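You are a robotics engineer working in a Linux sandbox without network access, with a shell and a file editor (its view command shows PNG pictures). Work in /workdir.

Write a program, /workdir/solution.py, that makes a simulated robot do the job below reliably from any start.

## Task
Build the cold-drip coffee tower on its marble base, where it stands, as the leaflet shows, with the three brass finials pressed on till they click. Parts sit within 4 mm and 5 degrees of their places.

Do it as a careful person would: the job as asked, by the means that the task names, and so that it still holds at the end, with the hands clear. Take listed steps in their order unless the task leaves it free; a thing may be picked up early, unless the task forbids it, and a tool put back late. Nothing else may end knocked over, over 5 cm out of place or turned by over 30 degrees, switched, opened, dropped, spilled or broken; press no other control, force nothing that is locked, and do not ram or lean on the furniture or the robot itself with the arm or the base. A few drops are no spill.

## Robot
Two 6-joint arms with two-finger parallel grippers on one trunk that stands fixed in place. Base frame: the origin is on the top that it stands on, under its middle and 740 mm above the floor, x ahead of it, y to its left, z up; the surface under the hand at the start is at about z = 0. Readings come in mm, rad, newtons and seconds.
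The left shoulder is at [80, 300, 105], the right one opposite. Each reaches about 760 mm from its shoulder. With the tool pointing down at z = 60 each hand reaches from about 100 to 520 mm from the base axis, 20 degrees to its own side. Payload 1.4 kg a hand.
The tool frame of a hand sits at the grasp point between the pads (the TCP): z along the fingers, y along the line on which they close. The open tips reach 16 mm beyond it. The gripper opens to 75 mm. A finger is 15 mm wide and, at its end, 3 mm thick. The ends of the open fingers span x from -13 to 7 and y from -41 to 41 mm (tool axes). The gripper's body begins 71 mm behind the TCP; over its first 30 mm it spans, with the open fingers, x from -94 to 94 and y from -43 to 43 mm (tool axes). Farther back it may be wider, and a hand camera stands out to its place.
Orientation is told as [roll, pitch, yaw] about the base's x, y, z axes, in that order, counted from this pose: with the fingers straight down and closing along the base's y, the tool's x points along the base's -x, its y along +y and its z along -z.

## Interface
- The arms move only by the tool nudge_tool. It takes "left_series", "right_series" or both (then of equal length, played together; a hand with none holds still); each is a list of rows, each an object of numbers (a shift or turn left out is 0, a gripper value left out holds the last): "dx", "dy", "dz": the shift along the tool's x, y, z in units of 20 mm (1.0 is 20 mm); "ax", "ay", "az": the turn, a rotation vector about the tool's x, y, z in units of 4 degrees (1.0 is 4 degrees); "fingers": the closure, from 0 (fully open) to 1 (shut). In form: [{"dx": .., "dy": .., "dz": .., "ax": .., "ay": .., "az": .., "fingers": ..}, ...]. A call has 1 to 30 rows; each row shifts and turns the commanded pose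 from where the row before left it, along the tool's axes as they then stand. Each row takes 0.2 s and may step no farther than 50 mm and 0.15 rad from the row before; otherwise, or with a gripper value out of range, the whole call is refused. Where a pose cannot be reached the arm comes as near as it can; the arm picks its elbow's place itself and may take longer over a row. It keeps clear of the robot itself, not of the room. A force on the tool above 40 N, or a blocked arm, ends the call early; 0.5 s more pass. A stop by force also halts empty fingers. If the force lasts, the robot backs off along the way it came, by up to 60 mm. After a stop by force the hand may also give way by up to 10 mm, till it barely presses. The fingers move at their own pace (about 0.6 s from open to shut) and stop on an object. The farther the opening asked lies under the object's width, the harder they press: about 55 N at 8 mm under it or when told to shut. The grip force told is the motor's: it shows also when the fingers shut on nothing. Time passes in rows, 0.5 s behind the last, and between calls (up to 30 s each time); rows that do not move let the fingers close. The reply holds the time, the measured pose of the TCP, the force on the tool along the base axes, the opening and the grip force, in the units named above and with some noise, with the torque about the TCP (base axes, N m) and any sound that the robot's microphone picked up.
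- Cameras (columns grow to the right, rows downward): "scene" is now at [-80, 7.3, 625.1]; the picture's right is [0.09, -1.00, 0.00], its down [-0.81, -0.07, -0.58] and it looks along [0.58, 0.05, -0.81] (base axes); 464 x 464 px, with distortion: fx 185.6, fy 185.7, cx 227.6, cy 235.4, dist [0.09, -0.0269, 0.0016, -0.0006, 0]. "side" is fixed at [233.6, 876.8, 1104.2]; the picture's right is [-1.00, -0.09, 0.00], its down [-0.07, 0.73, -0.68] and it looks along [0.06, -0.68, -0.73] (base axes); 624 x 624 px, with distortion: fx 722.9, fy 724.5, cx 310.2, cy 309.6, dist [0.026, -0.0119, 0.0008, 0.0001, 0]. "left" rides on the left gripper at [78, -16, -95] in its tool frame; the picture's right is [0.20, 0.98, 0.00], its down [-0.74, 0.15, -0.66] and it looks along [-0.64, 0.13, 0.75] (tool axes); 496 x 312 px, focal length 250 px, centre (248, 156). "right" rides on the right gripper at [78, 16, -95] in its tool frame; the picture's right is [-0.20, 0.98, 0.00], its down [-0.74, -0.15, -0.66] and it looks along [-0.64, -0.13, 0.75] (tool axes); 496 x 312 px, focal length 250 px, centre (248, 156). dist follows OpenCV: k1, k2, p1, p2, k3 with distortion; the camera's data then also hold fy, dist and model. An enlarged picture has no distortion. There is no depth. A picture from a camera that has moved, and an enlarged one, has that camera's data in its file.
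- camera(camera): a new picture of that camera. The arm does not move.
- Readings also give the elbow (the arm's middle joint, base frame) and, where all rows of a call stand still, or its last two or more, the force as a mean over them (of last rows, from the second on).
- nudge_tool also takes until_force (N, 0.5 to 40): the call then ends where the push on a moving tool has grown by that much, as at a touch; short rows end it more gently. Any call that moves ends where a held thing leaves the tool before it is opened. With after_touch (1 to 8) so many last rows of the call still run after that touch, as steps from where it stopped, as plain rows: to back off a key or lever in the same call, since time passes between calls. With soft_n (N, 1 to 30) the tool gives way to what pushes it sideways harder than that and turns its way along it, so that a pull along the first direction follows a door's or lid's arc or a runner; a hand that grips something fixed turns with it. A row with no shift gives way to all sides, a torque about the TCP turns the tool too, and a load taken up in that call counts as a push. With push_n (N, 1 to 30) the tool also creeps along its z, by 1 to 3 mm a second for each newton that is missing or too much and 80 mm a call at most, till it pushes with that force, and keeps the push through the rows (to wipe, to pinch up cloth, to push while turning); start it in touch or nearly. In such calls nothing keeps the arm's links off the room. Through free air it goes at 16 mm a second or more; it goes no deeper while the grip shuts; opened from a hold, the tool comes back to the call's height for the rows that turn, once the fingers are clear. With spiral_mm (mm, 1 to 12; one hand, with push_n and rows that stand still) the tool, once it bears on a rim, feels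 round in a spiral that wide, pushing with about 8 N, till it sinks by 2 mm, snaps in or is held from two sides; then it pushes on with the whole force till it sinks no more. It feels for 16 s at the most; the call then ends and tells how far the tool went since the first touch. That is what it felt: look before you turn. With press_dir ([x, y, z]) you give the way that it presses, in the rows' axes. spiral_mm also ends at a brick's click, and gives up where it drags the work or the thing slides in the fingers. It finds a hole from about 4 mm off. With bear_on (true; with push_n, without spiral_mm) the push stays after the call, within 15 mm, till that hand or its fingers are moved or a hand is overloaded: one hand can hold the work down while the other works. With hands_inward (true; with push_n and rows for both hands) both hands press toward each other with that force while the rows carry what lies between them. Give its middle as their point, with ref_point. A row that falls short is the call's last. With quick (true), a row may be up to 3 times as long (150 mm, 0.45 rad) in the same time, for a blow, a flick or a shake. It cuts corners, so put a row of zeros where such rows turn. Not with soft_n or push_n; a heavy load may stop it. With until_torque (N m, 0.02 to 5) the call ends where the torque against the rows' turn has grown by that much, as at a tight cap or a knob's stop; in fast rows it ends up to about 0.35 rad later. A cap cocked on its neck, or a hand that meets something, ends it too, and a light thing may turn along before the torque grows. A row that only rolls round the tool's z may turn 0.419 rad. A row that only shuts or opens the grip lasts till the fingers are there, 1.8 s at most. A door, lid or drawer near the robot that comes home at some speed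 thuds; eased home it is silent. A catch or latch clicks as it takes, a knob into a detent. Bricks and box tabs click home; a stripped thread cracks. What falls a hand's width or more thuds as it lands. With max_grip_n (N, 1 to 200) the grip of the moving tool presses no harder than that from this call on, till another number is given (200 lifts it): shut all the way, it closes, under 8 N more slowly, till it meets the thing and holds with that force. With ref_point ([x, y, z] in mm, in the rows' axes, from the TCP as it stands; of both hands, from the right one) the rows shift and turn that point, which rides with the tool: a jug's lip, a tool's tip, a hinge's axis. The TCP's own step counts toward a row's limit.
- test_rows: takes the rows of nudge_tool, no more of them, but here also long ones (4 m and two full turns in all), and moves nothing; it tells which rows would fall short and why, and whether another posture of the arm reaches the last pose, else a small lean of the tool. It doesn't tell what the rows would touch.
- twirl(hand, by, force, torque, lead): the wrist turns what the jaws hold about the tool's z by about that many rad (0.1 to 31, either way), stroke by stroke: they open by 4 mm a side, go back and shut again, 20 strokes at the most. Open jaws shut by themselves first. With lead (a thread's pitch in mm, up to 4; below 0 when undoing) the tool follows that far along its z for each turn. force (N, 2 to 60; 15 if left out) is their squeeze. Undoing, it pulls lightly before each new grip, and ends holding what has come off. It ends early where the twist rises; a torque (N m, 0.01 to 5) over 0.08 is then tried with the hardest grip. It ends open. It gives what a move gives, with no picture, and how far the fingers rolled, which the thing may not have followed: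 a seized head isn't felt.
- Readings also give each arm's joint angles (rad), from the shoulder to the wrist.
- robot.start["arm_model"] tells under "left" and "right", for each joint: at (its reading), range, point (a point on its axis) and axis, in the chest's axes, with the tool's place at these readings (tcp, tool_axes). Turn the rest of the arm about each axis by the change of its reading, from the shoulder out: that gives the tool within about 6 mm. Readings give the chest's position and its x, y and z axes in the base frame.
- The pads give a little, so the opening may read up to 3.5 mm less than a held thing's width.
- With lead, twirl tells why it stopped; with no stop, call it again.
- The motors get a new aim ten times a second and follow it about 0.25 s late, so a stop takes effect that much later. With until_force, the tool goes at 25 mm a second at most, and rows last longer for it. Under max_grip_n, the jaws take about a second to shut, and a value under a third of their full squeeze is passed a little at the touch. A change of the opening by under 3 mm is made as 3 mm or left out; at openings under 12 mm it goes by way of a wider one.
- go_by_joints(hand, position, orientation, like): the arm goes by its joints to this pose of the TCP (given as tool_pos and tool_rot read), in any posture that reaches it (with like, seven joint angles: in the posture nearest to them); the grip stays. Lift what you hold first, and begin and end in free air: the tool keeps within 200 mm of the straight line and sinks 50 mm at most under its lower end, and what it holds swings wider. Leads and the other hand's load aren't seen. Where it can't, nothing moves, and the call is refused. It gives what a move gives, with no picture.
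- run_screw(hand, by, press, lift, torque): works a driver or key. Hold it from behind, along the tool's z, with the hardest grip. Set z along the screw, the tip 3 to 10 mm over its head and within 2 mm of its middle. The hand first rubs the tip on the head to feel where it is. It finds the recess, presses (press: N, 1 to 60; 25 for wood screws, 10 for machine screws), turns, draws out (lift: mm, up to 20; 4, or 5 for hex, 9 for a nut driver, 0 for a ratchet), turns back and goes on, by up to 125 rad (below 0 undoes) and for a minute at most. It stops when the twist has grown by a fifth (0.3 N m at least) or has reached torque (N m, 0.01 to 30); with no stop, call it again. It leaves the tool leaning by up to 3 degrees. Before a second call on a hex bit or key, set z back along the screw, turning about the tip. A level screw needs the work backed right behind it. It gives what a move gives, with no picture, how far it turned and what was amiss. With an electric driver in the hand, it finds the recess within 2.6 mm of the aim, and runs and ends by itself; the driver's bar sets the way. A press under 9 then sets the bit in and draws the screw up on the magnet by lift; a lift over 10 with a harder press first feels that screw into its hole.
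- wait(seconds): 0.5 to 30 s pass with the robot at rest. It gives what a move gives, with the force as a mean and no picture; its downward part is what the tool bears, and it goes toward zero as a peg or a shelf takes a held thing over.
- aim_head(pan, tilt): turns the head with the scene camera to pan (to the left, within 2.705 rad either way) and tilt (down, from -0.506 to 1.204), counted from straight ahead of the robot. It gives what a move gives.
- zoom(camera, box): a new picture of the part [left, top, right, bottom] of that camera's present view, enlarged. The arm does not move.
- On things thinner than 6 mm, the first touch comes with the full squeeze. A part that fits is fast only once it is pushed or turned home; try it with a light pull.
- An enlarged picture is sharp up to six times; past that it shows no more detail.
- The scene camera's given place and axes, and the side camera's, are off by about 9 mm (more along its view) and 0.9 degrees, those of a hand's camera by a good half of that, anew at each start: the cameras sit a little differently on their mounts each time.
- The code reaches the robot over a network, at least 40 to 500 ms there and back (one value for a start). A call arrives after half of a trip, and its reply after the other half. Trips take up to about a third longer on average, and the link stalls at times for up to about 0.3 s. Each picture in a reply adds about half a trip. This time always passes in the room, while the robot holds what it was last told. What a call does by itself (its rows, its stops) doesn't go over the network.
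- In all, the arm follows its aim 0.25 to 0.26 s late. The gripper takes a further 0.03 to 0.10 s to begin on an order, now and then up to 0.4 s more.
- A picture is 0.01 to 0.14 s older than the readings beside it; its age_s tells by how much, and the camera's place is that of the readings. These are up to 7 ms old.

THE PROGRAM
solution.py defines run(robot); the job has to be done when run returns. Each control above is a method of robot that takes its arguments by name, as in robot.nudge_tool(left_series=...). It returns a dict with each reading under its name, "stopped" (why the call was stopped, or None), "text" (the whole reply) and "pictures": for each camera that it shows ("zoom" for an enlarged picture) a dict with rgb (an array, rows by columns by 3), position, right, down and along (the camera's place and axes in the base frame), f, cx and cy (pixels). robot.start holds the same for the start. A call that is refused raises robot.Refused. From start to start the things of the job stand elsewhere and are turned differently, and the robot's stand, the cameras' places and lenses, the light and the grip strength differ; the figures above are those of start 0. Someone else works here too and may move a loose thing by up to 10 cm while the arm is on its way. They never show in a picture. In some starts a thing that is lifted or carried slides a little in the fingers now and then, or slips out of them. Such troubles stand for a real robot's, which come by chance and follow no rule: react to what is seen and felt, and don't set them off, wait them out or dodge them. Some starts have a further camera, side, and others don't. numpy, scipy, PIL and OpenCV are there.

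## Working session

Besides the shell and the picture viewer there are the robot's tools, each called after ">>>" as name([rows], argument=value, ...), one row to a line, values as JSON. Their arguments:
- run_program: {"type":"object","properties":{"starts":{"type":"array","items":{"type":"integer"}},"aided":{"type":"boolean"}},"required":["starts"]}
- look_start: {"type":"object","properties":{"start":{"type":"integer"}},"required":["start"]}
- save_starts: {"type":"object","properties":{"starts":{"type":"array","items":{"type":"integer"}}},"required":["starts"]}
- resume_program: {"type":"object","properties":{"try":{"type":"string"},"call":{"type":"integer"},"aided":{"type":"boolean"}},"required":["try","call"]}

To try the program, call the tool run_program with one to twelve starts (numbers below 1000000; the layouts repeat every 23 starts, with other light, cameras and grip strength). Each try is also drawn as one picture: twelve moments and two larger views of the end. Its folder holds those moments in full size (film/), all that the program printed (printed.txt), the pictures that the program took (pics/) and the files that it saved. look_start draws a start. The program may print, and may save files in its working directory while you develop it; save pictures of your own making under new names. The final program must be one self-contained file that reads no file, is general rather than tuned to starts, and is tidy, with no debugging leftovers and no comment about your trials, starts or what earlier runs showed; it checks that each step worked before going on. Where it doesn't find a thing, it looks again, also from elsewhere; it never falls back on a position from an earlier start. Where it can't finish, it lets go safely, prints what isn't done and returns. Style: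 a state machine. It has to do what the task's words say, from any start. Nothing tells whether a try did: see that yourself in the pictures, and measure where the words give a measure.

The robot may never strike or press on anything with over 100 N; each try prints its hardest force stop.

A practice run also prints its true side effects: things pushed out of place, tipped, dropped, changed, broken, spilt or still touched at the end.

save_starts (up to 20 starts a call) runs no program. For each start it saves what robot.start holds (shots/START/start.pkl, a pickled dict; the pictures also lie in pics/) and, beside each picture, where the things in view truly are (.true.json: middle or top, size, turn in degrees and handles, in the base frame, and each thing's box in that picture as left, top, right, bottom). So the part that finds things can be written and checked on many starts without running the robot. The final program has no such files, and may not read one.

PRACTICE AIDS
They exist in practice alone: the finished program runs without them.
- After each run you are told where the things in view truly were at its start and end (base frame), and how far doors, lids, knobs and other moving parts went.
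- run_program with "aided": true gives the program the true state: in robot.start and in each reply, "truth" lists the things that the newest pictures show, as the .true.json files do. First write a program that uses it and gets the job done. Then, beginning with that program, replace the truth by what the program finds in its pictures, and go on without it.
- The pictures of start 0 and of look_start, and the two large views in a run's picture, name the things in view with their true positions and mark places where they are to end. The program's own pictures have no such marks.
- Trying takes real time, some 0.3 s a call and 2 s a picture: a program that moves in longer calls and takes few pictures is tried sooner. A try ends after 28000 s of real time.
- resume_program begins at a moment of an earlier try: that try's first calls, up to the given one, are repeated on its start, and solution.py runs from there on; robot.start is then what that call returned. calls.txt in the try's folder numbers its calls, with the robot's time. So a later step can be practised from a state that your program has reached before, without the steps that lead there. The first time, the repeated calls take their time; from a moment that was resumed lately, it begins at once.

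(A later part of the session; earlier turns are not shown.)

View /workdir/v/m1.png

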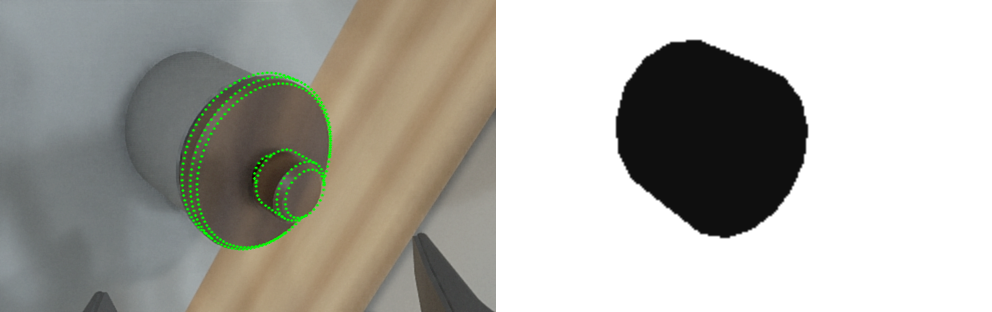

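```bash
cd /workdir && ls && wc -l src/*.py && cat build.sh && cat src/gs_search.py
```

```text
_all.py
arm0.py
ba.py
ba0.pkl
ba1.pkl
ba2.pkl
build.sh
cal.pkl
close2.pkl
crop.py
dbg.py
dev.py
exp1.py
fake.py
kin.py
lg.sh
lib.py
mont.py
old
ov.py
pics
plot.py
runs
shape.py
shots
solution.py
src
start0
survey.py
survey2.py
t1.py
t10.py
t11.py
t12.py
t13.py
t14.py
t15.py
t16.py
t17.py
t18.py
t2.py
t20.py
t21.py
t22.py
t23.py
t24.py
t25.py
t26.py
t3.py
t30.py
t31.py
t32.py
t33.py
t34.py
t35.py
t36.py
t37.py
t38.py
t39.py
t4.py
t40.py
t41.py
t42.py
t43.py
t5.py
t6.py
t7.py
t8.py
t9.py
v
vis.py
x1.py
x2.py
xarm.py
   120 src/a_geometry.py
   249 src/b_shapes.py
   186 src/c_arm.py
   176 src/d_view.py
   235 src/e_world.py
   180 src/g_paths.py
   190 src/gs_search.py
   148 src/h_hands.py
   210 src/i_grasps.py
   145 src/j_eyes.py
   444 src/k_job.py
  2283 total
#!/bin/bash
# build.sh dev [state.pkl] [exp.py] | final
cd /workdir
if [ "$1" = dev ]; then (cat src/*.py dbg.py $3; echo "RESUME = '$2'") > solution.py
else cat src/*.py | grep -v '#dbg$' > solution.py; fi
python -c "import ast;ast.parse(open('/workdir/solution.py').read())"; wc -l solution.py
# --------------------------------------------------------------------------------------------------- searching

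# Mean and spread of log(red / green), log(green / blue) and log(green), taking the mat for a neutral grey.
MATERIALS = {name: np.array(colour, np.float32) for name, colour in {
    'table': [(0.234, 0.295, -0.075), (0.05, 0.06, 0.2)],
    'mat': [(0.01, 0.015, 0.02), (0.03, 0.035, 0.15)],
    'black': [(0, 0, -1.2), (0.09, 0.09, 0.35)],
    'white': [(0.01, 0, 0.45), (0.03, 0.04, 0.15)],
    'steel': [(0, 0.01, -0.3), (0.03, 0.04, 0.2)],
    'oak': [(0.28, 0.45, -0.5), (0.04, 0.06, 0.16)],
    'cork': [(0.34, 0.42, -0.53), (0.06, 0.09, 0.2)],
    'walnut': [(0.28, 0.21, -0.85), (0.06, 0.08, 0.3)],
    'brass': [(0.25, 0.9, -0.15), (0.09, 0.28, 0.42)],
    'amber': [(0.45, 0.73, -0.45), (0.06, 0.18, 0.14)],
    'blue': [(-0.32, -0.25, -0.33), (0.07, 0.06, 0.18)]}.items()}
BACKGROUND = ('table', 'mat', 'black')
VOXEL = 6
SEARCH_LOW, SEARCH_HIGH = np.array([70, -570, 0]), np.array([700, 570, 170])
LEAN = 14 * DEG
COARSE_SHIFTS = np.transpose(grid(np.linspace(-9, 9, 9), np.linspace(-9, 9, 9), [-3, 0, 3, 6]))


def log_colours(view):
    red, green, blue = np.moveaxis(np.log(cv2.pyrDown(view.picture['rgb']) + np.float32(4)), -1, 0)
    return np.stack([red - green, green - blue, green], -1)


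def colour_cast(views):
    """By how much a camera's colours are off, judged by the wooden top that fills much of its views."""
    colours = np.vstack([log_colours(view).reshape(-1, 3) for view in views])
    return np.median(colours[np.abs(colours[:, :2].sum(1) - 0.575) < 0.225], 0) - MATERIALS['table'][0]


def likelihood(colours, material):
    mean, deviation = MATERIALS[material]
    return np.exp(-0.5 * np.sum(np.square((colours - mean) / deviation), -1)) / deviation.prod()


def holder_tops(world, kind):
    """The poses in which a thing of this kind can lie on the holders: it has to be wide and flat."""
    return [world.mat.pose @ pose((*at, HOLDER_TOP)) for at in HOLDERS if kind in (LID, SCREEN)]


class Search:
    """Finds things in a set of views: their colour tells where they may be, and their edges decide."""
    LEAST, SURE = 11.5, 19

    def __init__(self, world, views):
        self.world, self.views = world, views
        self.colours = [log_colours(view) - view.arm.colour_cast for view in views]
        self.in_sight = [self.uncovered(view) for view in views]
        self.floors = self.floor_points()
        top = np.maximum(SEARCH_HIGH, (self.floors[:, 2].max() + 60) * UP)
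        self.shape = tuple(((top - SEARCH_LOW) // VOXEL).astype(int))

    @staticmethod
    def uncovered(view):
        """Where no arm is in the way, for the pixels of log_colours."""
        rows, columns = grid(np.arange(1.5, view.size[1], 4), np.arange(1.5, view.size[0], 4))
        points = view.eye + 300 * view.rays(np.c_[columns, rows])
        covered = view.own_arm.hides(view.eye, points, own=True) | view.other_arm.hides(view.eye, points, own=False)
        return ~covered.reshape(view.size[::-1] // 4).repeat(2, 0).repeat(2, 1)

    def floor_points(self):
        """Where a thing may rest: on the table, on the mat and on the tops of wide, level things."""
        x, y = grid(*(np.arange(low, high, VOXEL) for low, high in zip(SEARCH_LOW[:2], SEARCH_HIGH)))
        points = np.c_[x, y, 0 * x]
        if not self.world.mat:
            return points + MAT_TOP * UP
        local = apply(inverse(self.world.mat.pose), points)[:, None, :2]
        on_mat, *others = ((local > ROOM[1:, 0, :2]) & (local < ROOM[1:, 1, :2])).all(2).T
        floors = [(points + MAT_TOP * on_mat[:, None] * UP)[~np.any(others, 0)]]
        for thing in self.world.things:
            for _, outer, _, top, *at in thing.kind.tubes[thing.kind.tubes[:, 1] > 50]:
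                centre = apply(thing.pose, np.array([[*at, top]]))[0]
                floors.append(points[norm(points[:, :2] - centre[:2]) < outer] + centre * UP)
        return np.vstack(floors)

    def unexplained(self, view):
        """A weight for the pixels of log_colours that is low on the known things."""
        weight = np.ones(view.size[::-1] // 2, np.float32)
        a = np.arange(16) * math.pi / 8
        for thing in self.world.things:
            for _, outer, bottom, top, x, y in thing.kind.tubes:
                rims = np.vstack([np.c_[x + (outer + 3) * np.cos(a), y + (outer + 3) * np.sin(a), 0 * a + z] for z in (bottom, top)])
                pixels, depth = view.project(apply(thing.pose, rims))
                if depth.min() > 30:
                    cv2.fillConvexPoly(weight, cv2.convexHull(np.int32(pixels / 2 + 0.5)), 0.06)
        return weight

    def volume(self, material):
        """For each voxel, how much more the views show the material there than round about it."""
        totals = np.zeros(self.shape + (2,), np.float32)
        for view, colours, in_sight in zip(self.views, self.colours, self.in_sight):
            own, weight = likelihood(colours, material), in_sight * self.unexplained(view)
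            layers = np.dstack([weight * own / (own + sum(likelihood(colours, other) for other in BACKGROUND) + 2), weight])
            lens = np.c_[view.focal * LEVEL[:, :2] / 2, np.r_[view.centre / 2, 1]] @ view.pose[:3, :3].T
            (x, y, z), corner = VOXEL * lens.T, lens @ (SEARCH_LOW - view.eye)
            found = [cv2.warpPerspective(layers, np.c_[y, x, corner + level * z], self.shape[1::-1],
                                         flags=cv2.INTER_LINEAR | cv2.WARP_INVERSE_MAP) for level in range(self.shape[2])]
            depth = sum(np.float32(k * step[2]) for k, step in zip(np.indices(self.shape, sparse=True), (x, y, z)))
            depth = np.maximum(depth + np.float32(corner[2]), 1e-3)
            totals += np.stack(found, 2) * np.minimum(np.minimum(depth / 80, 350 / depth), 1)[..., None] ** 2
        shares = totals[..., 0] / (totals[..., 1] + 0.7)
        return shares - 0.8 * cv2.blur(shares, (17, 17))

    def cells(self, points):
        """The flat index into a volume for each of these offsets from its corner."""
        return np.rint(points / VOXEL).astype(int) @ [self.shape[1] * self.shape[2], self.shape[2], 1]

    @staticmethod
    def stances(kind):
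        """The poses, over the origin, in which a thing of this kind may rest or lean."""
        leaning = kind.resting(np.full(8, LEAN), np.arange(8) * math.pi / 4)
        return kind.stances(24) if len(kind.spins) > 1 else np.vstack([leaning, kind.stances(24)])

    def free(self, kind, T):
        """Whether a thing at this pose would keep out of the known things."""
        spheres = kind.spheres()
        return all((tube_distances(apply(T, spheres[:, :3]), tube_rows(thing.pose, thing.kind.tubes)).min(1)
                    > 0.2 * spheres[:, 3] - 3).all() for thing in self.world.things)

    def suspects(self, kind, count):
        """Yields for up to count spots, the likeliest first, the poses in which the thing may be there."""
        floors = np.vstack([self.floors] + [top[:3, 3] for top in holder_tops(self.world, kind)])
        stances, volume, cells = self.stances(kind), self.volume(kind.coat[0]), self.cells(floors - SEARCH_LOW)
        coats = self.cells(apply(stances, kind.coat_points()))
        matches = np.array([volume.take(coat[:, None] + cells, mode='clip').mean(0) for coat in coats])
        favour = np.where(stances[:, 2, 2, None] > 0.999, 1.4, 1)
        for _ in range(8 * count):
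            stance, place = np.unravel_index(np.argmax(matches * favour), matches.shape)
            best, distances = matches[stance, place], norm((floors - floors[place]) * [1, 1, 6])
            if best < 0.08 or not count:
                return
            near = np.flatnonzero(distances < 10 + kind.height / 5)
            places = near[np.argmax(matches[:, near], 1)]
            shares = matches[np.arange(len(stances)), places] / best
            poses = [shifted(stances[i], floors[places[i]]) for i in np.argsort(-shares) if shares[i] > 0.7]
            poses = [T for T in poses if self.free(kind, T)]
            matches[np.ix_(shares > 0.7, distances < 10 + kind.radius / 2)] = 0
            if poses:
                count -= 1
                self.best = best  #dbg
                yield poses

    def sights(self, kind, T, count):
        """The views that show most of a thing at this pose, each with its test for hidden points."""
        sights = [(view, self.world.hidden_test(view)) for view in self.views]
        sizes = [len(Outline(view, kind, T, hidden, 8)) for view, hidden in sights]
        return [sights[i] for i in np.argsort(sizes)[::-1][:count] if sizes[i] >= max(sizes) / 3 and sizes[i] > 4]

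    def trial(self, kind, poses):
        """Fits the thing at one spot. Returns the score of the best fit and its pose."""
        sights, results = self.sights(kind, poses[0], 4), [(0, None)]
        if len(sights) >= min(2, len(self.views)):
            matches = np.array([edge_match(sights, kind, T, COARSE_SHIFTS, 2.2) for T in poses])
            for i in np.argsort(-matches.max(1))[:5]:
                T = shifted(poses[i], COARSE_SHIFTS[np.argmax(matches[i])])
                covariance = spread(3, 7 * DEG)
                first = Outline(sights[0][0], kind, T, sights[0][1])
                start = first.search(covariance / 4) if len(sights) == 1 and len(first) else np.zeros(6)
                fit = fit_edges(sights, kind, T, covariance, start)
                if fit and self.free(kind, T := twist(T, fit.step)):
                    results.append((np.mean([edge_match([sight], kind, T, FINE_SHIFTS, 0.3).max() for sight in sights]), T))
        self.results = sorted((round(r[0]) for r in results), reverse=True)  #dbg
        return max(results, key=lambda result: result[0])

    def find(self, kind, count):
        """Adds up to count things of this kind to the world and returns them."""
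        found, doubtful = [], []

        def accept(score, T):
            if len(found) < count and score > self.LEAST and self.free(kind, T):
                found.append(self.world.add(kind, T, spread(3, 4 * DEG), anchor=self.world.base))
                found[-1].sure = score > self.SURE and kind is not FINIAL

        for poses in self.suspects(kind, count + 3):
            score, T = self.trial(kind, poses)
            dbg('   trial', kind.name, self.results, 'colour %.2f' % self.best, T is not None and (along(T, kind.height / 2).round(), T[:3, 2]))  #dbg
            if score > self.SURE:
                accept(score, T)
            else:
                doubtful.append((score, T))
            if len(found) == count:
                break
        for score, T in sorted(doubtful, key=lambda result: -result[0]):
            accept(score, T)
        return found
```

```bash
cd /workdir && cat src/k_job.py
```

```text
# --------------------------------------------------------------------------------------------------------- job

MOST_SETBACKS = 10
ABSENT = 0.48
GIVE_PER_NEWTON = 0.35
SLIP = spread(5, 8 * DEG)
NUDGE = spread(6, 6 * DEG, 3)
ROCKING_PUSHES = (0.75, 1.5, 3, 4.5, 6)


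@dataclass(eq=False)
class Step:
    """A step of the leaflet: a part of this kind goes to this point of the parts that the carrying steps placed."""
    name: str
    kind: Kind
    carriers: list
    point: tuple
    part: Body = None
    setbacks: int = 0
    failed: list = field(default_factory=list)

    def seat(self):
        """The pose that the part is to have: level, and turned to the pins where several parts carry it."""
        points = np.array([apply(step.part.pose, np.array([self.point], float))[0] for step in self.carriers])
        spokes = (points - points.mean(0)) @ [1, 1j, 0]
        spin = np.angle(np.vdot(np.array(PINS) @ [1, 1j], spokes)) if len(points) > 1 else 0
        return pose(points.mean(0), turn(2, spin))

    def fits(self, part):
        """Whether a part sits well in this step's place."""
        seat = self.seat()
        return (norm(part.middle - along(seat, self.kind.height / 2)) < 3.2
                and angle_between(part.pose[:3, 2], UP) < 4 * DEG)

    def below(self):
        """The steps that carry this one, and those that carry them."""
        return self.carriers + [step for carrier in self.carriers for step in carrier.below()]


def leaflet(base):
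    """The steps in their order."""
    base = Step('base', BASE, [], (), base)
    carafe = Step('carafe', CARAFE, [base], (0, 0, BASE_TOP))
    long_posts = [Step(f'long post {i + 1}', LONG_POST, [base], (*pin, BASE_TOP)) for i, pin in enumerate(PINS)]
    lower = Step('lower shelf', SHELF, long_posts, (0, 0, LONG_POST.height - PIN_LENGTH))
    cup = Step('brew cup', CUP, [lower], (0, 0, SHELF_TOP - STEP))
    disc = Step('filter disc', FILTER, [cup], (0, 0, CUP.height - HANDLING[FILTER].depth))
    screen = Step('drip screen', SCREEN, [cup], (0, 0, CUP.height - HANDLING[SCREEN].depth))
    short_posts = [Step(f'short post {i + 1}', SHORT_POST, [below], (0, 0, LONG_POST.height - PIN_LENGTH + SHELF_TOP))
                   for i, below in enumerate(long_posts)]
    upper = Step('upper shelf', SHELF, short_posts, (0, 0, SHORT_POST.height - PIN_LENGTH))
    finials = [Step(f'finial {i + 1}', FINIAL, [below], (0, 0, SHORT_POST.height - PIN_LENGTH + SHELF_TOP))
               for i, below in enumerate(short_posts)]
    tank = Step('water tank', TANK, [upper], (0, 0, SHELF_TOP - STEP))
    lid = Step('lid', LID, [tank], (0, 0, TANK.height - HANDLING[LID].depth))
    return [carafe, long_posts[0], long_posts[2], long_posts[1], lower, cup, disc, screen, *short_posts, upper,
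            *finials, tank, lid]


class State(Enum):
    RISE = auto()
    SURVEY = auto()
    CHOOSE = auto()
    FIND = auto()
    REACH = auto()
    GRASP = auto()
    CARRY = auto()
    SEAT = auto()
    PRESS = auto()
    RELEASE = auto()
    CHECK = auto()
    RECOVER = auto()
    LET_GO = auto()
    WITHDRAW = auto()
    END = auto()


GIVING_UP = {State.LET_GO: State.WITHDRAW, State.WITHDRAW: State.END}


class Job:
    """The state machine. Each state is the method of that name and returns the next; a setback leads to RECOVER."""

    def __init__(self, robot):
        self.robot, self.world = robot, World(robot.start)
        self.hands = Hands(robot, self.world)
        self.eyes = Eyes(self.hands)
        self.step = Step('survey', None, [], ())
        self.steps, self.plan, self.fit = [], None, None
        self.empty_sag = self.laden_sag = None

    def run(self, state=State.RISE):
        while state is not State.END:
            dbg_state(self, state)  #dbg
            try:
                state = getattr(self, state.name.lower())()
            except (Setback, self.robot.Refused) as setback:
                print(f'{self.step.name}: {setback}')
                dbg('SETBACK', self.step.name, setback)  #dbg
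                self.step.setbacks += 1
                state = State.RECOVER if self.step.setbacks < 2 * MOST_SETBACKS else GIVING_UP.get(state, State.LET_GO)
        undone = [step.name for step in self.steps if not step.part] if self.steps else ['the whole tower']
        print('Not done: ' + ', '.join(undone) if undone else 'The tower is built.')

    @property
    def handling(self):
        return HANDLING[self.step.kind] if self.plan.rest is None else putting_by(self.step.kind)

    def goal(self):
        return self.step.seat() if self.plan.rest is None else self.plan.rest

    def target(self, height):
        """The tool's pose that has the part so high over its goal."""
        return shifted(self.goal() @ self.fit, height * UP) @ inverse(self.plan.part.local)

    def offset(self):
        return between(self.goal() @ self.fit, self.plan.part.pose)

    def loose_parts(self):
        placed = [step.part for step in self.steps]
        return [thing for thing in self.world.things if thing.kind in KIT and thing not in placed]

    def landmarks(self):
        """The things that show where the goal is, the one that bears the part first."""
        if self.plan.rest is not None:
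            return [self.world.mat]
        steps = self.step.below() + [step for step in self.steps if step.kind is SHELF and step.part]
        parts = [step.part for step in steps if along(step.part.pose, step.kind.height)[2] > self.goal()[2, 3] - 125]
        return list(dict.fromkeys(parts))

    def watch(self, leeway, own=True):
        """Measures the part and its goal with the idle arm's camera and the working one's. Returns the part's supports."""
        arm, part = self.plan.arm, self.plan.part
        things, frame = self.landmarks() + [part], frame_round(part.kind, [part.pose, self.goal()], 25)
        cameras = [(arm, None)] * own + [(self.world.other(arm), frame)]
        looks = [self.eyes.look(camera, things, points, {part: leeway}) for camera, points in cameras]
        dbg('   offset', dbg_twist(self.goal() @ self.fit, part.pose), 'F', arm.force, 'doubt %.2f' % self.world.doubt(part, things[0]))  #dbg
        surroundings = [support for look in looks for thing, support in look.items() if thing is not part]
        if len(surroundings) > 1 and np.mean(surroundings) < ABSENT:
            raise Setback('what is to bear the part is not as it was')
        return [look[part] for look in looks if part in look]

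    def post_observer(self, height):
        """Takes the idle arm's camera to a new view of the spot so high over the goal."""
        arm, part = self.plan.arm, self.plan.part
        return self.eyes.aim(self.world.other(arm), self.goal()[:3, 3] + height * UP, max(2 * part.kind.radius, 40),
                             200, 35 * DEG, [arm.camera.pose[:3, 3]], [part])

    def confirm(self, test, leeway):
        """Watches the part at its goal; from two more sides if it shows badly or fails the test. Returns its supports."""
        supports = self.watch(leeway)
        for _ in range(2):
            if max(supports, default=0) >= self.world.LEAST_SUPPORT and test():
                break
            self.world.loosen(self.plan.part, leeway / 9)
            if self.post_observer(self.plan.part.kind.height / 2):
                supports += self.watch(leeway, own=False)
        return supports

    def rise(self):
        """Lifts the hands from among the parts."""
        for arm in self.world.arms:
            self.hands.set_fingers(arm, 30)
            if not self.hands.slide(arm, arm.foot @ pose((325, 0, 235), turn(1, -33 * DEG) @ DOWNWARD), 14):
                raise Setback(f'the {arm.side} hand was stopped as it rose')
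        return State.SURVEY

    def survey(self):
        """Finds the base and the parts, and looks again from other sides while some are missing."""
        for _ in range(3):
            self.eyes.survey()
            if not self.eyes.missing():
                break
        self.steps = leaflet(self.world.base)
        return State.CHOOSE

    def choose(self):
        """Takes the next step of the leaflet and plans which arm takes which part, and how."""
        world, step = self.world, next((step for step in self.steps if not step.part), None)
        if step is None or step.setbacks >= MOST_SETBACKS:
            return State.WITHDRAW
        self.step, self.plan = step, None
        parts = [thing for thing in self.loose_parts() if thing.kind is step.kind]
        if world.uncharted or not parts or not all(thing.sure for thing in world.things):
            return State.FIND
        leaning = [part for part in parts if 5 * DEG < angle_between(part.pose[:3, 2], UP) < 30 * DEG]
        self.plan = (leaning and plan_move(world, leaning, step.seat(), step.failed)
                     or plan_move(world, parts, step.seat(), step.failed)
                     or cheapest(filter(None, (plan_detour(world, part, step.seat(), step.failed) for part in parts))))
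        if not self.plan:
            for part in parts:
                part.sure = False
            raise Setback('no grasp serves')
        dbg(step.name, self.plan.arm.side, 'cost', round(self.plan.cost, 1), 'slant', round(math.atan2(-self.plan.grasp[2, 0], -self.plan.grasp[2, 2]) / DEG), 'from', self.plan.part.middle.round(), self.plan.part.pose[:3, 2], 'rest', self.plan.rest is not None and self.plan.rest[:3, 2:].T)  #dbg
        return State.REACH

    def find(self):
        """Looks for a lost part round its last place, at a doubtful one closely, or else over the whole table."""
        world = self.world
        doubtful = [thing for thing in world.things if not thing.sure]
        if world.uncharted:
            self.step.setbacks += 1
            self.eyes.search_round(world.uncharted[-1])
            world.uncharted.pop()
            if self.eyes.missing() and not world.uncharted:
                self.eyes.survey()
        elif doubtful:
            self.eyes.inspect(doubtful[0])
        else:
            self.step.setbacks += 2
            self.eyes.survey()
        return State.CHOOSE

    def reach(self):
        """Brings the open hand up to the part, and sees that it and its neighbours are still there."""
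        world, arm, part = self.world, self.plan.arm, self.plan.part
        opening, expected = HANDLING[part.kind].opening, part.pose
        self.hands.park(world.other(arm))
        self.hands.set_fingers(arm, min(opening, arm.opening))
        self.hands.go(arm, arm.joints(stand_off(world, arm, part.pose @ self.plan.grasp, opening)))
        world.loosen(part, spread(2, 1 * DEG, 0.5))
        near = [thing for thing in world.things if norm(thing.middle - part.middle) < 110 + thing.kind.radius]
        supports = self.eyes.look(arm, list(dict.fromkeys(near + self.loose_parts())), leeway={part: NUDGE})
        for thing in self.loose_parts():
            thing.sure = supports.get(thing, 1) >= ABSENT
        if supports.get(part, 1) < ABSENT:
            world.lose(part)
            raise Setback('the part is not where it was')
        if supports.get(part, 1) < world.LEAST_SUPPORT:
            part.sure = False
            raise Setback('the part does not lie as it did')
        if norm(between(expected, part.pose)[3:]) > 15 * DEG:
            raise Setback('the part is turned otherwise than it seemed')
        self.hands.set_fingers(arm, opening)
        return State.GRASP

    def grasp(self):
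        """Closes in on the part, grips it, lifts it and measures how it sits in the hand."""
        world, hands, arm, part = self.world, self.hands, self.plan.arm, self.plan.part
        handling, tool = HANDLING[part.kind], part.pose @ self.plan.grasp
        start = stand_off(world, arm, tool, arm.opening)
        hands.steer(arm, start, 3, 2)
        hands.steer(arm, twist(start, 0.6 * between(start, tool)), 1, 1)
        if self.eyes.look(arm, [part]).get(part, 1) < ABSENT:
            part.sure = False
            hands.slide(arm, start)
            raise Setback('the part is not between the fingers')
        hands.steer(arm, part.pose @ self.plan.grasp, 1, 3, 6)
        hands.set_fingers(arm, 0, max_grip_n=handling.squeeze)
        dbg('   gap', arm.opening, 'for', handling.grips[0][1])  #dbg
        if not handling.holds(arm.opening):
            part.sure = False
            hands.set_fingers(arm, handling.opening)
            hands.slide(arm, start)
            raise Setback('the fingers have missed the part')
        local = inverse(arm.tool()) @ part.pose
        world.put(part, shifted(local, [0, -(local @ self.plan.grasp)[1, 3], 0]), spread(1.5, 2 * DEG), holder=arm)
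        arm.held = part
        self.empty_sag = self.laden_sag = arm.sag
        hands.steer(arm, shifted(arm.tool(), handling.rise * UP), 2.5, 3, 6)
        self.laden_sag = arm.sag
        self.eyes.look(arm, [part], leeway={part: SLIP})
        dbg('   in hand', dbg_twist(inverse(self.plan.grasp), part.local), 'gap', arm.opening)  #dbg
        return State.CARRY

    def carry(self):
        """Brings the part over its goal, and has the idle arm look on until both are known well."""
        world, arm, part = self.world, self.plan.arm, self.plan.part
        cost, self.fit = plan_placing(world, arm, self.goal(), self.handling)
        if np.isinf(cost):
            self.put_by()
            return State.CARRY
        self.hands.park(world.other(arm))
        self.hands.go(arm, arm.joints(self.target(self.handling.depth + HOVER)))
        world.loosen(part, spread(1, 1.5 * DEG))
        self.eyes.look(arm, self.landmarks() + [part], leeway={part: SLIP})
        for _ in range(3 if self.plan.rest is None else 0):
            if self.post_observer(self.handling.depth + HOVER):
                supports = self.watch(SLIP, own=False)
                if max(supports, default=0) >= world.LEAST_SUPPORT and world.doubt(part, self.landmarks()[0]) < 0.9:
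                    break
        return State.SEAT

    def put_by(self):
        """Changes the plan so that the part in the hand is set down for a new grasp."""
        plan = plan_putting_by(self.world, self.plan, self.step.seat())
        if not plan:
            raise Setback('the part cannot be set down as it is held')
        self.plan = plan

    def seat(self):
        """Lowers the part into its seat; where it catches, it is rocked under a light push."""
        hands, arm, handling = self.hands, self.plan.arm, self.handling
        hands.steer(arm, self.target(handling.depth + 6), 1, 2)
        self.watch(SLIP)
        hands.steer(arm, self.target(handling.depth + 3), 0.6, 4)
        hands.heard = ''
        height, pushes, push = self.lower(), iter(ROCKING_PUSHES), None
        while height > handling.fall + handling.proud:
            push = next(pushes, None)
            if not push:
                raise Setback('the part does not go into its place')
            height = self.rock(height, push)
        if push:
            hands.slide(arm, self.target(height), push=0.3, learn=0)
        self.world.strain(arm)

        def seated():
            offset = self.offset()
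            return max(norm(offset[:2]), offset[2] - handling.fall) < handling.proud + 1

        self.confirm(seated, SLIP)
        if not seated():
            raise Setback('the part is not in its place')
        return State.PRESS if handling.press else State.RELEASE

    def lower(self):
        """Goes down, in short steps at the seat's mouth, till the part is home or stays behind. Returns its height."""
        arm, handling = self.plan.arm, self.handling
        aim = height = self.offset()[2]
        while height > handling.fall + 0.8 and height - aim < 7:
            aim = min(aim, height) - min(5 if height > handling.depth - 4 else 12, height - handling.fall + 3)
            if not self.hands.slide(arm, self.target(aim), 3, learn=0):
                raise Setback('the hand was stopped as it lowered the part')
            height = self.offset()[2]
            dbg('   aim %.1f' % aim, 'reads', dbg_twist(self.goal() @ self.fit, self.plan.part.pose), 'F', arm.force)  #dbg
            arm.learn_sag(arm.joints(self.target(height)), 0.3)
        return height

    def rock(self, height, push):
        """Circles the part under a push for as long as it sinks. Returns its height.

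        On the seat's mouth a light push lets it slide in wide circles; farther in, its chamfers guide it.
        """
        arm, a = self.plan.arm, np.arange(22) * math.pi / 3
        circles = np.sin(a / 7)[:, None] * np.c_[np.cos(a), np.sin(a), 0 * a]
        before = np.inf
        while self.handling.fall + 0.8 < height < before - 1.5:
            width = 3 + 4 * push if push < 2 and height > self.handling.depth - 2 else 2 + push / 2
            way = arm.joints(shifted(self.target(height), width * circles))
            if not self.hands.follow(arm, way, push=push, learn=0):
                raise Setback('the hand was stopped as it rocked the part')
            before, height = height, self.offset()[2] + GIVE_PER_NEWTON * push
            dbg('   push', push, 'reads', dbg_twist(self.goal() @ self.fit, self.plan.part.pose), 'F', arm.force)  #dbg
        return height

    def press(self):
        """Pushes a finial straight down in short pulses, harder each time, until it is heard to click."""
        arm = self.plan.arm
        for rows, force in enumerate(np.linspace(19, self.handling.press, 3), 2):
            q = arm.joints(self.target(self.offset()[2]))
            forces = np.r_[4, 8, 10, np.full(rows, force), 10, 5, 2]
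            self.hands.play(arm, arm.displaced(q + forces[:, None] * arm.lead_per_newton(q), arm.sag))
            dbg('   press', force, self.hands.heard, 'reads', dbg_twist(self.goal() @ self.fit, self.plan.part.pose), 'F', arm.force)  #dbg
            if 'snap' in self.hands.heard:
                self.step.part = self.plan.part
                return State.RELEASE
        raise Setback('the finial does not click')

    def release(self):
        """Takes the strain off the arm, opens the fingers and backs off."""
        world, arm, part = self.world, self.plan.arm, self.plan.part
        arm.sag = self.empty_sag
        self.hands.slide(arm, self.target(self.offset()[2] - 1), learn=0)
        self.hands.set_fingers(arm, self.handling.opening)
        arm.held = None
        settled = self.goal() @ pose(R=self.fit[:3, :3] @ alignment(UP, self.fit[2, :3]))
        world.put(part, settled, spread(1.5, 1.5 * DEG, 3, 0.5 * DEG), anchor=self.landmarks()[0])
        world.strain(arm)
        if not self.hands.slide(arm, stand_off(world, arm, arm.tool(), arm.opening), 6):
            raise Setback('the hand was stopped as it left the part')
        return State.CHECK

    def check(self):
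        """Sees whether the part sits in its place; if not, it counts as a loose part again."""
        part = self.plan.part
        if self.plan.rest is not None:
            part.sure = max(self.watch(NUDGE), default=0) > 0.72
            self.step.setbacks += 1
            return State.CHOOSE
        supports = self.confirm(lambda: self.step.fits(part), NUDGE)
        if not self.step.part:
            if max(supports, default=1) < ABSENT:
                self.world.lose(part)
                raise Setback('the part has not stayed in its place')
            if not self.step.fits(part):
                raise Setback('the part sits askew')
        self.step.part = part
        self.eyes.aims.clear()
        return State.CHOOSE

    def recover(self):
        """After a setback: a part that is still in the hand is lifted clear and tried again, or put by."""
        if not self.steps:
            return State.SURVEY if self.step.setbacks < MOST_SETBACKS else State.WITHDRAW
        if not self.plan:
            return State.CHOOSE
        world, arm, part = self.world, self.plan.arm, self.plan.part
        self.step.failed.append(self.plan)
        if not arm.held:
            return State.CHOOSE
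        self.hands.call('wait', seconds=1)
        if arm.opening < 3:
            print(f'{self.step.name}: the part has slipped out of the fingers')
            arm.held, arm.sag = None, self.empty_sag
            world.lose(part)
            return State.CHOOSE
        arm.sag = self.laden_sag
        world.strain(arm)
        world.loosen(part, SLIP / 4)
        self.hands.slide(arm, shifted(arm.tool(), self.clearing_lift() * UP), 5, learn=0)
        self.eyes.look(arm, [part], leeway={part: SLIP})
        if self.step.setbacks % 3 == 0 or self.step.setbacks >= MOST_SETBACKS:
            self.put_by()
        return State.CARRY

    def clearing_lift(self):
        """How far the part in the hand has to rise to be clear of its goal."""
        rise = self.handling.depth + HOVER - (self.plan.part.pose - self.goal())[2, 3]
        return max(rise, 8) if norm((self.plan.part.pose - self.goal())[:2, 3]) < 30 else 8

    def let_go(self):
        """Gives up: a part that is still in a hand is lowered till it touches something, and let go there."""
        for arm in self.world.arms:
            if arm.held:
                aim = arm.tool()
                while (arm.tool() - aim)[2, 3] < 12 and self.hands.slide(arm, aim := shifted(aim, -10 * UP), 4, learn=0):
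                    pass
                self.hands.slide(arm, arm.tool(), learn=0)
                self.hands.set_fingers(arm, HANDLING[arm.held.kind].opening)
                self.world.put(arm.held, arm.held.pose, NUDGE)
                arm.held, arm.sag = None, self.empty_sag
                self.hands.slide(arm, stand_off(self.world, arm, arm.tool(), arm.opening), 6)
        return State.WITHDRAW

    def withdraw(self):
        """Takes both hands clear of the tower."""
        for arm in sorted(self.world.arms, key=lambda arm: bool(self.plan) and arm is self.plan.arm):
            self.hands.park(arm)
        return State.END


def run(robot):
    Job(robot).run()
```

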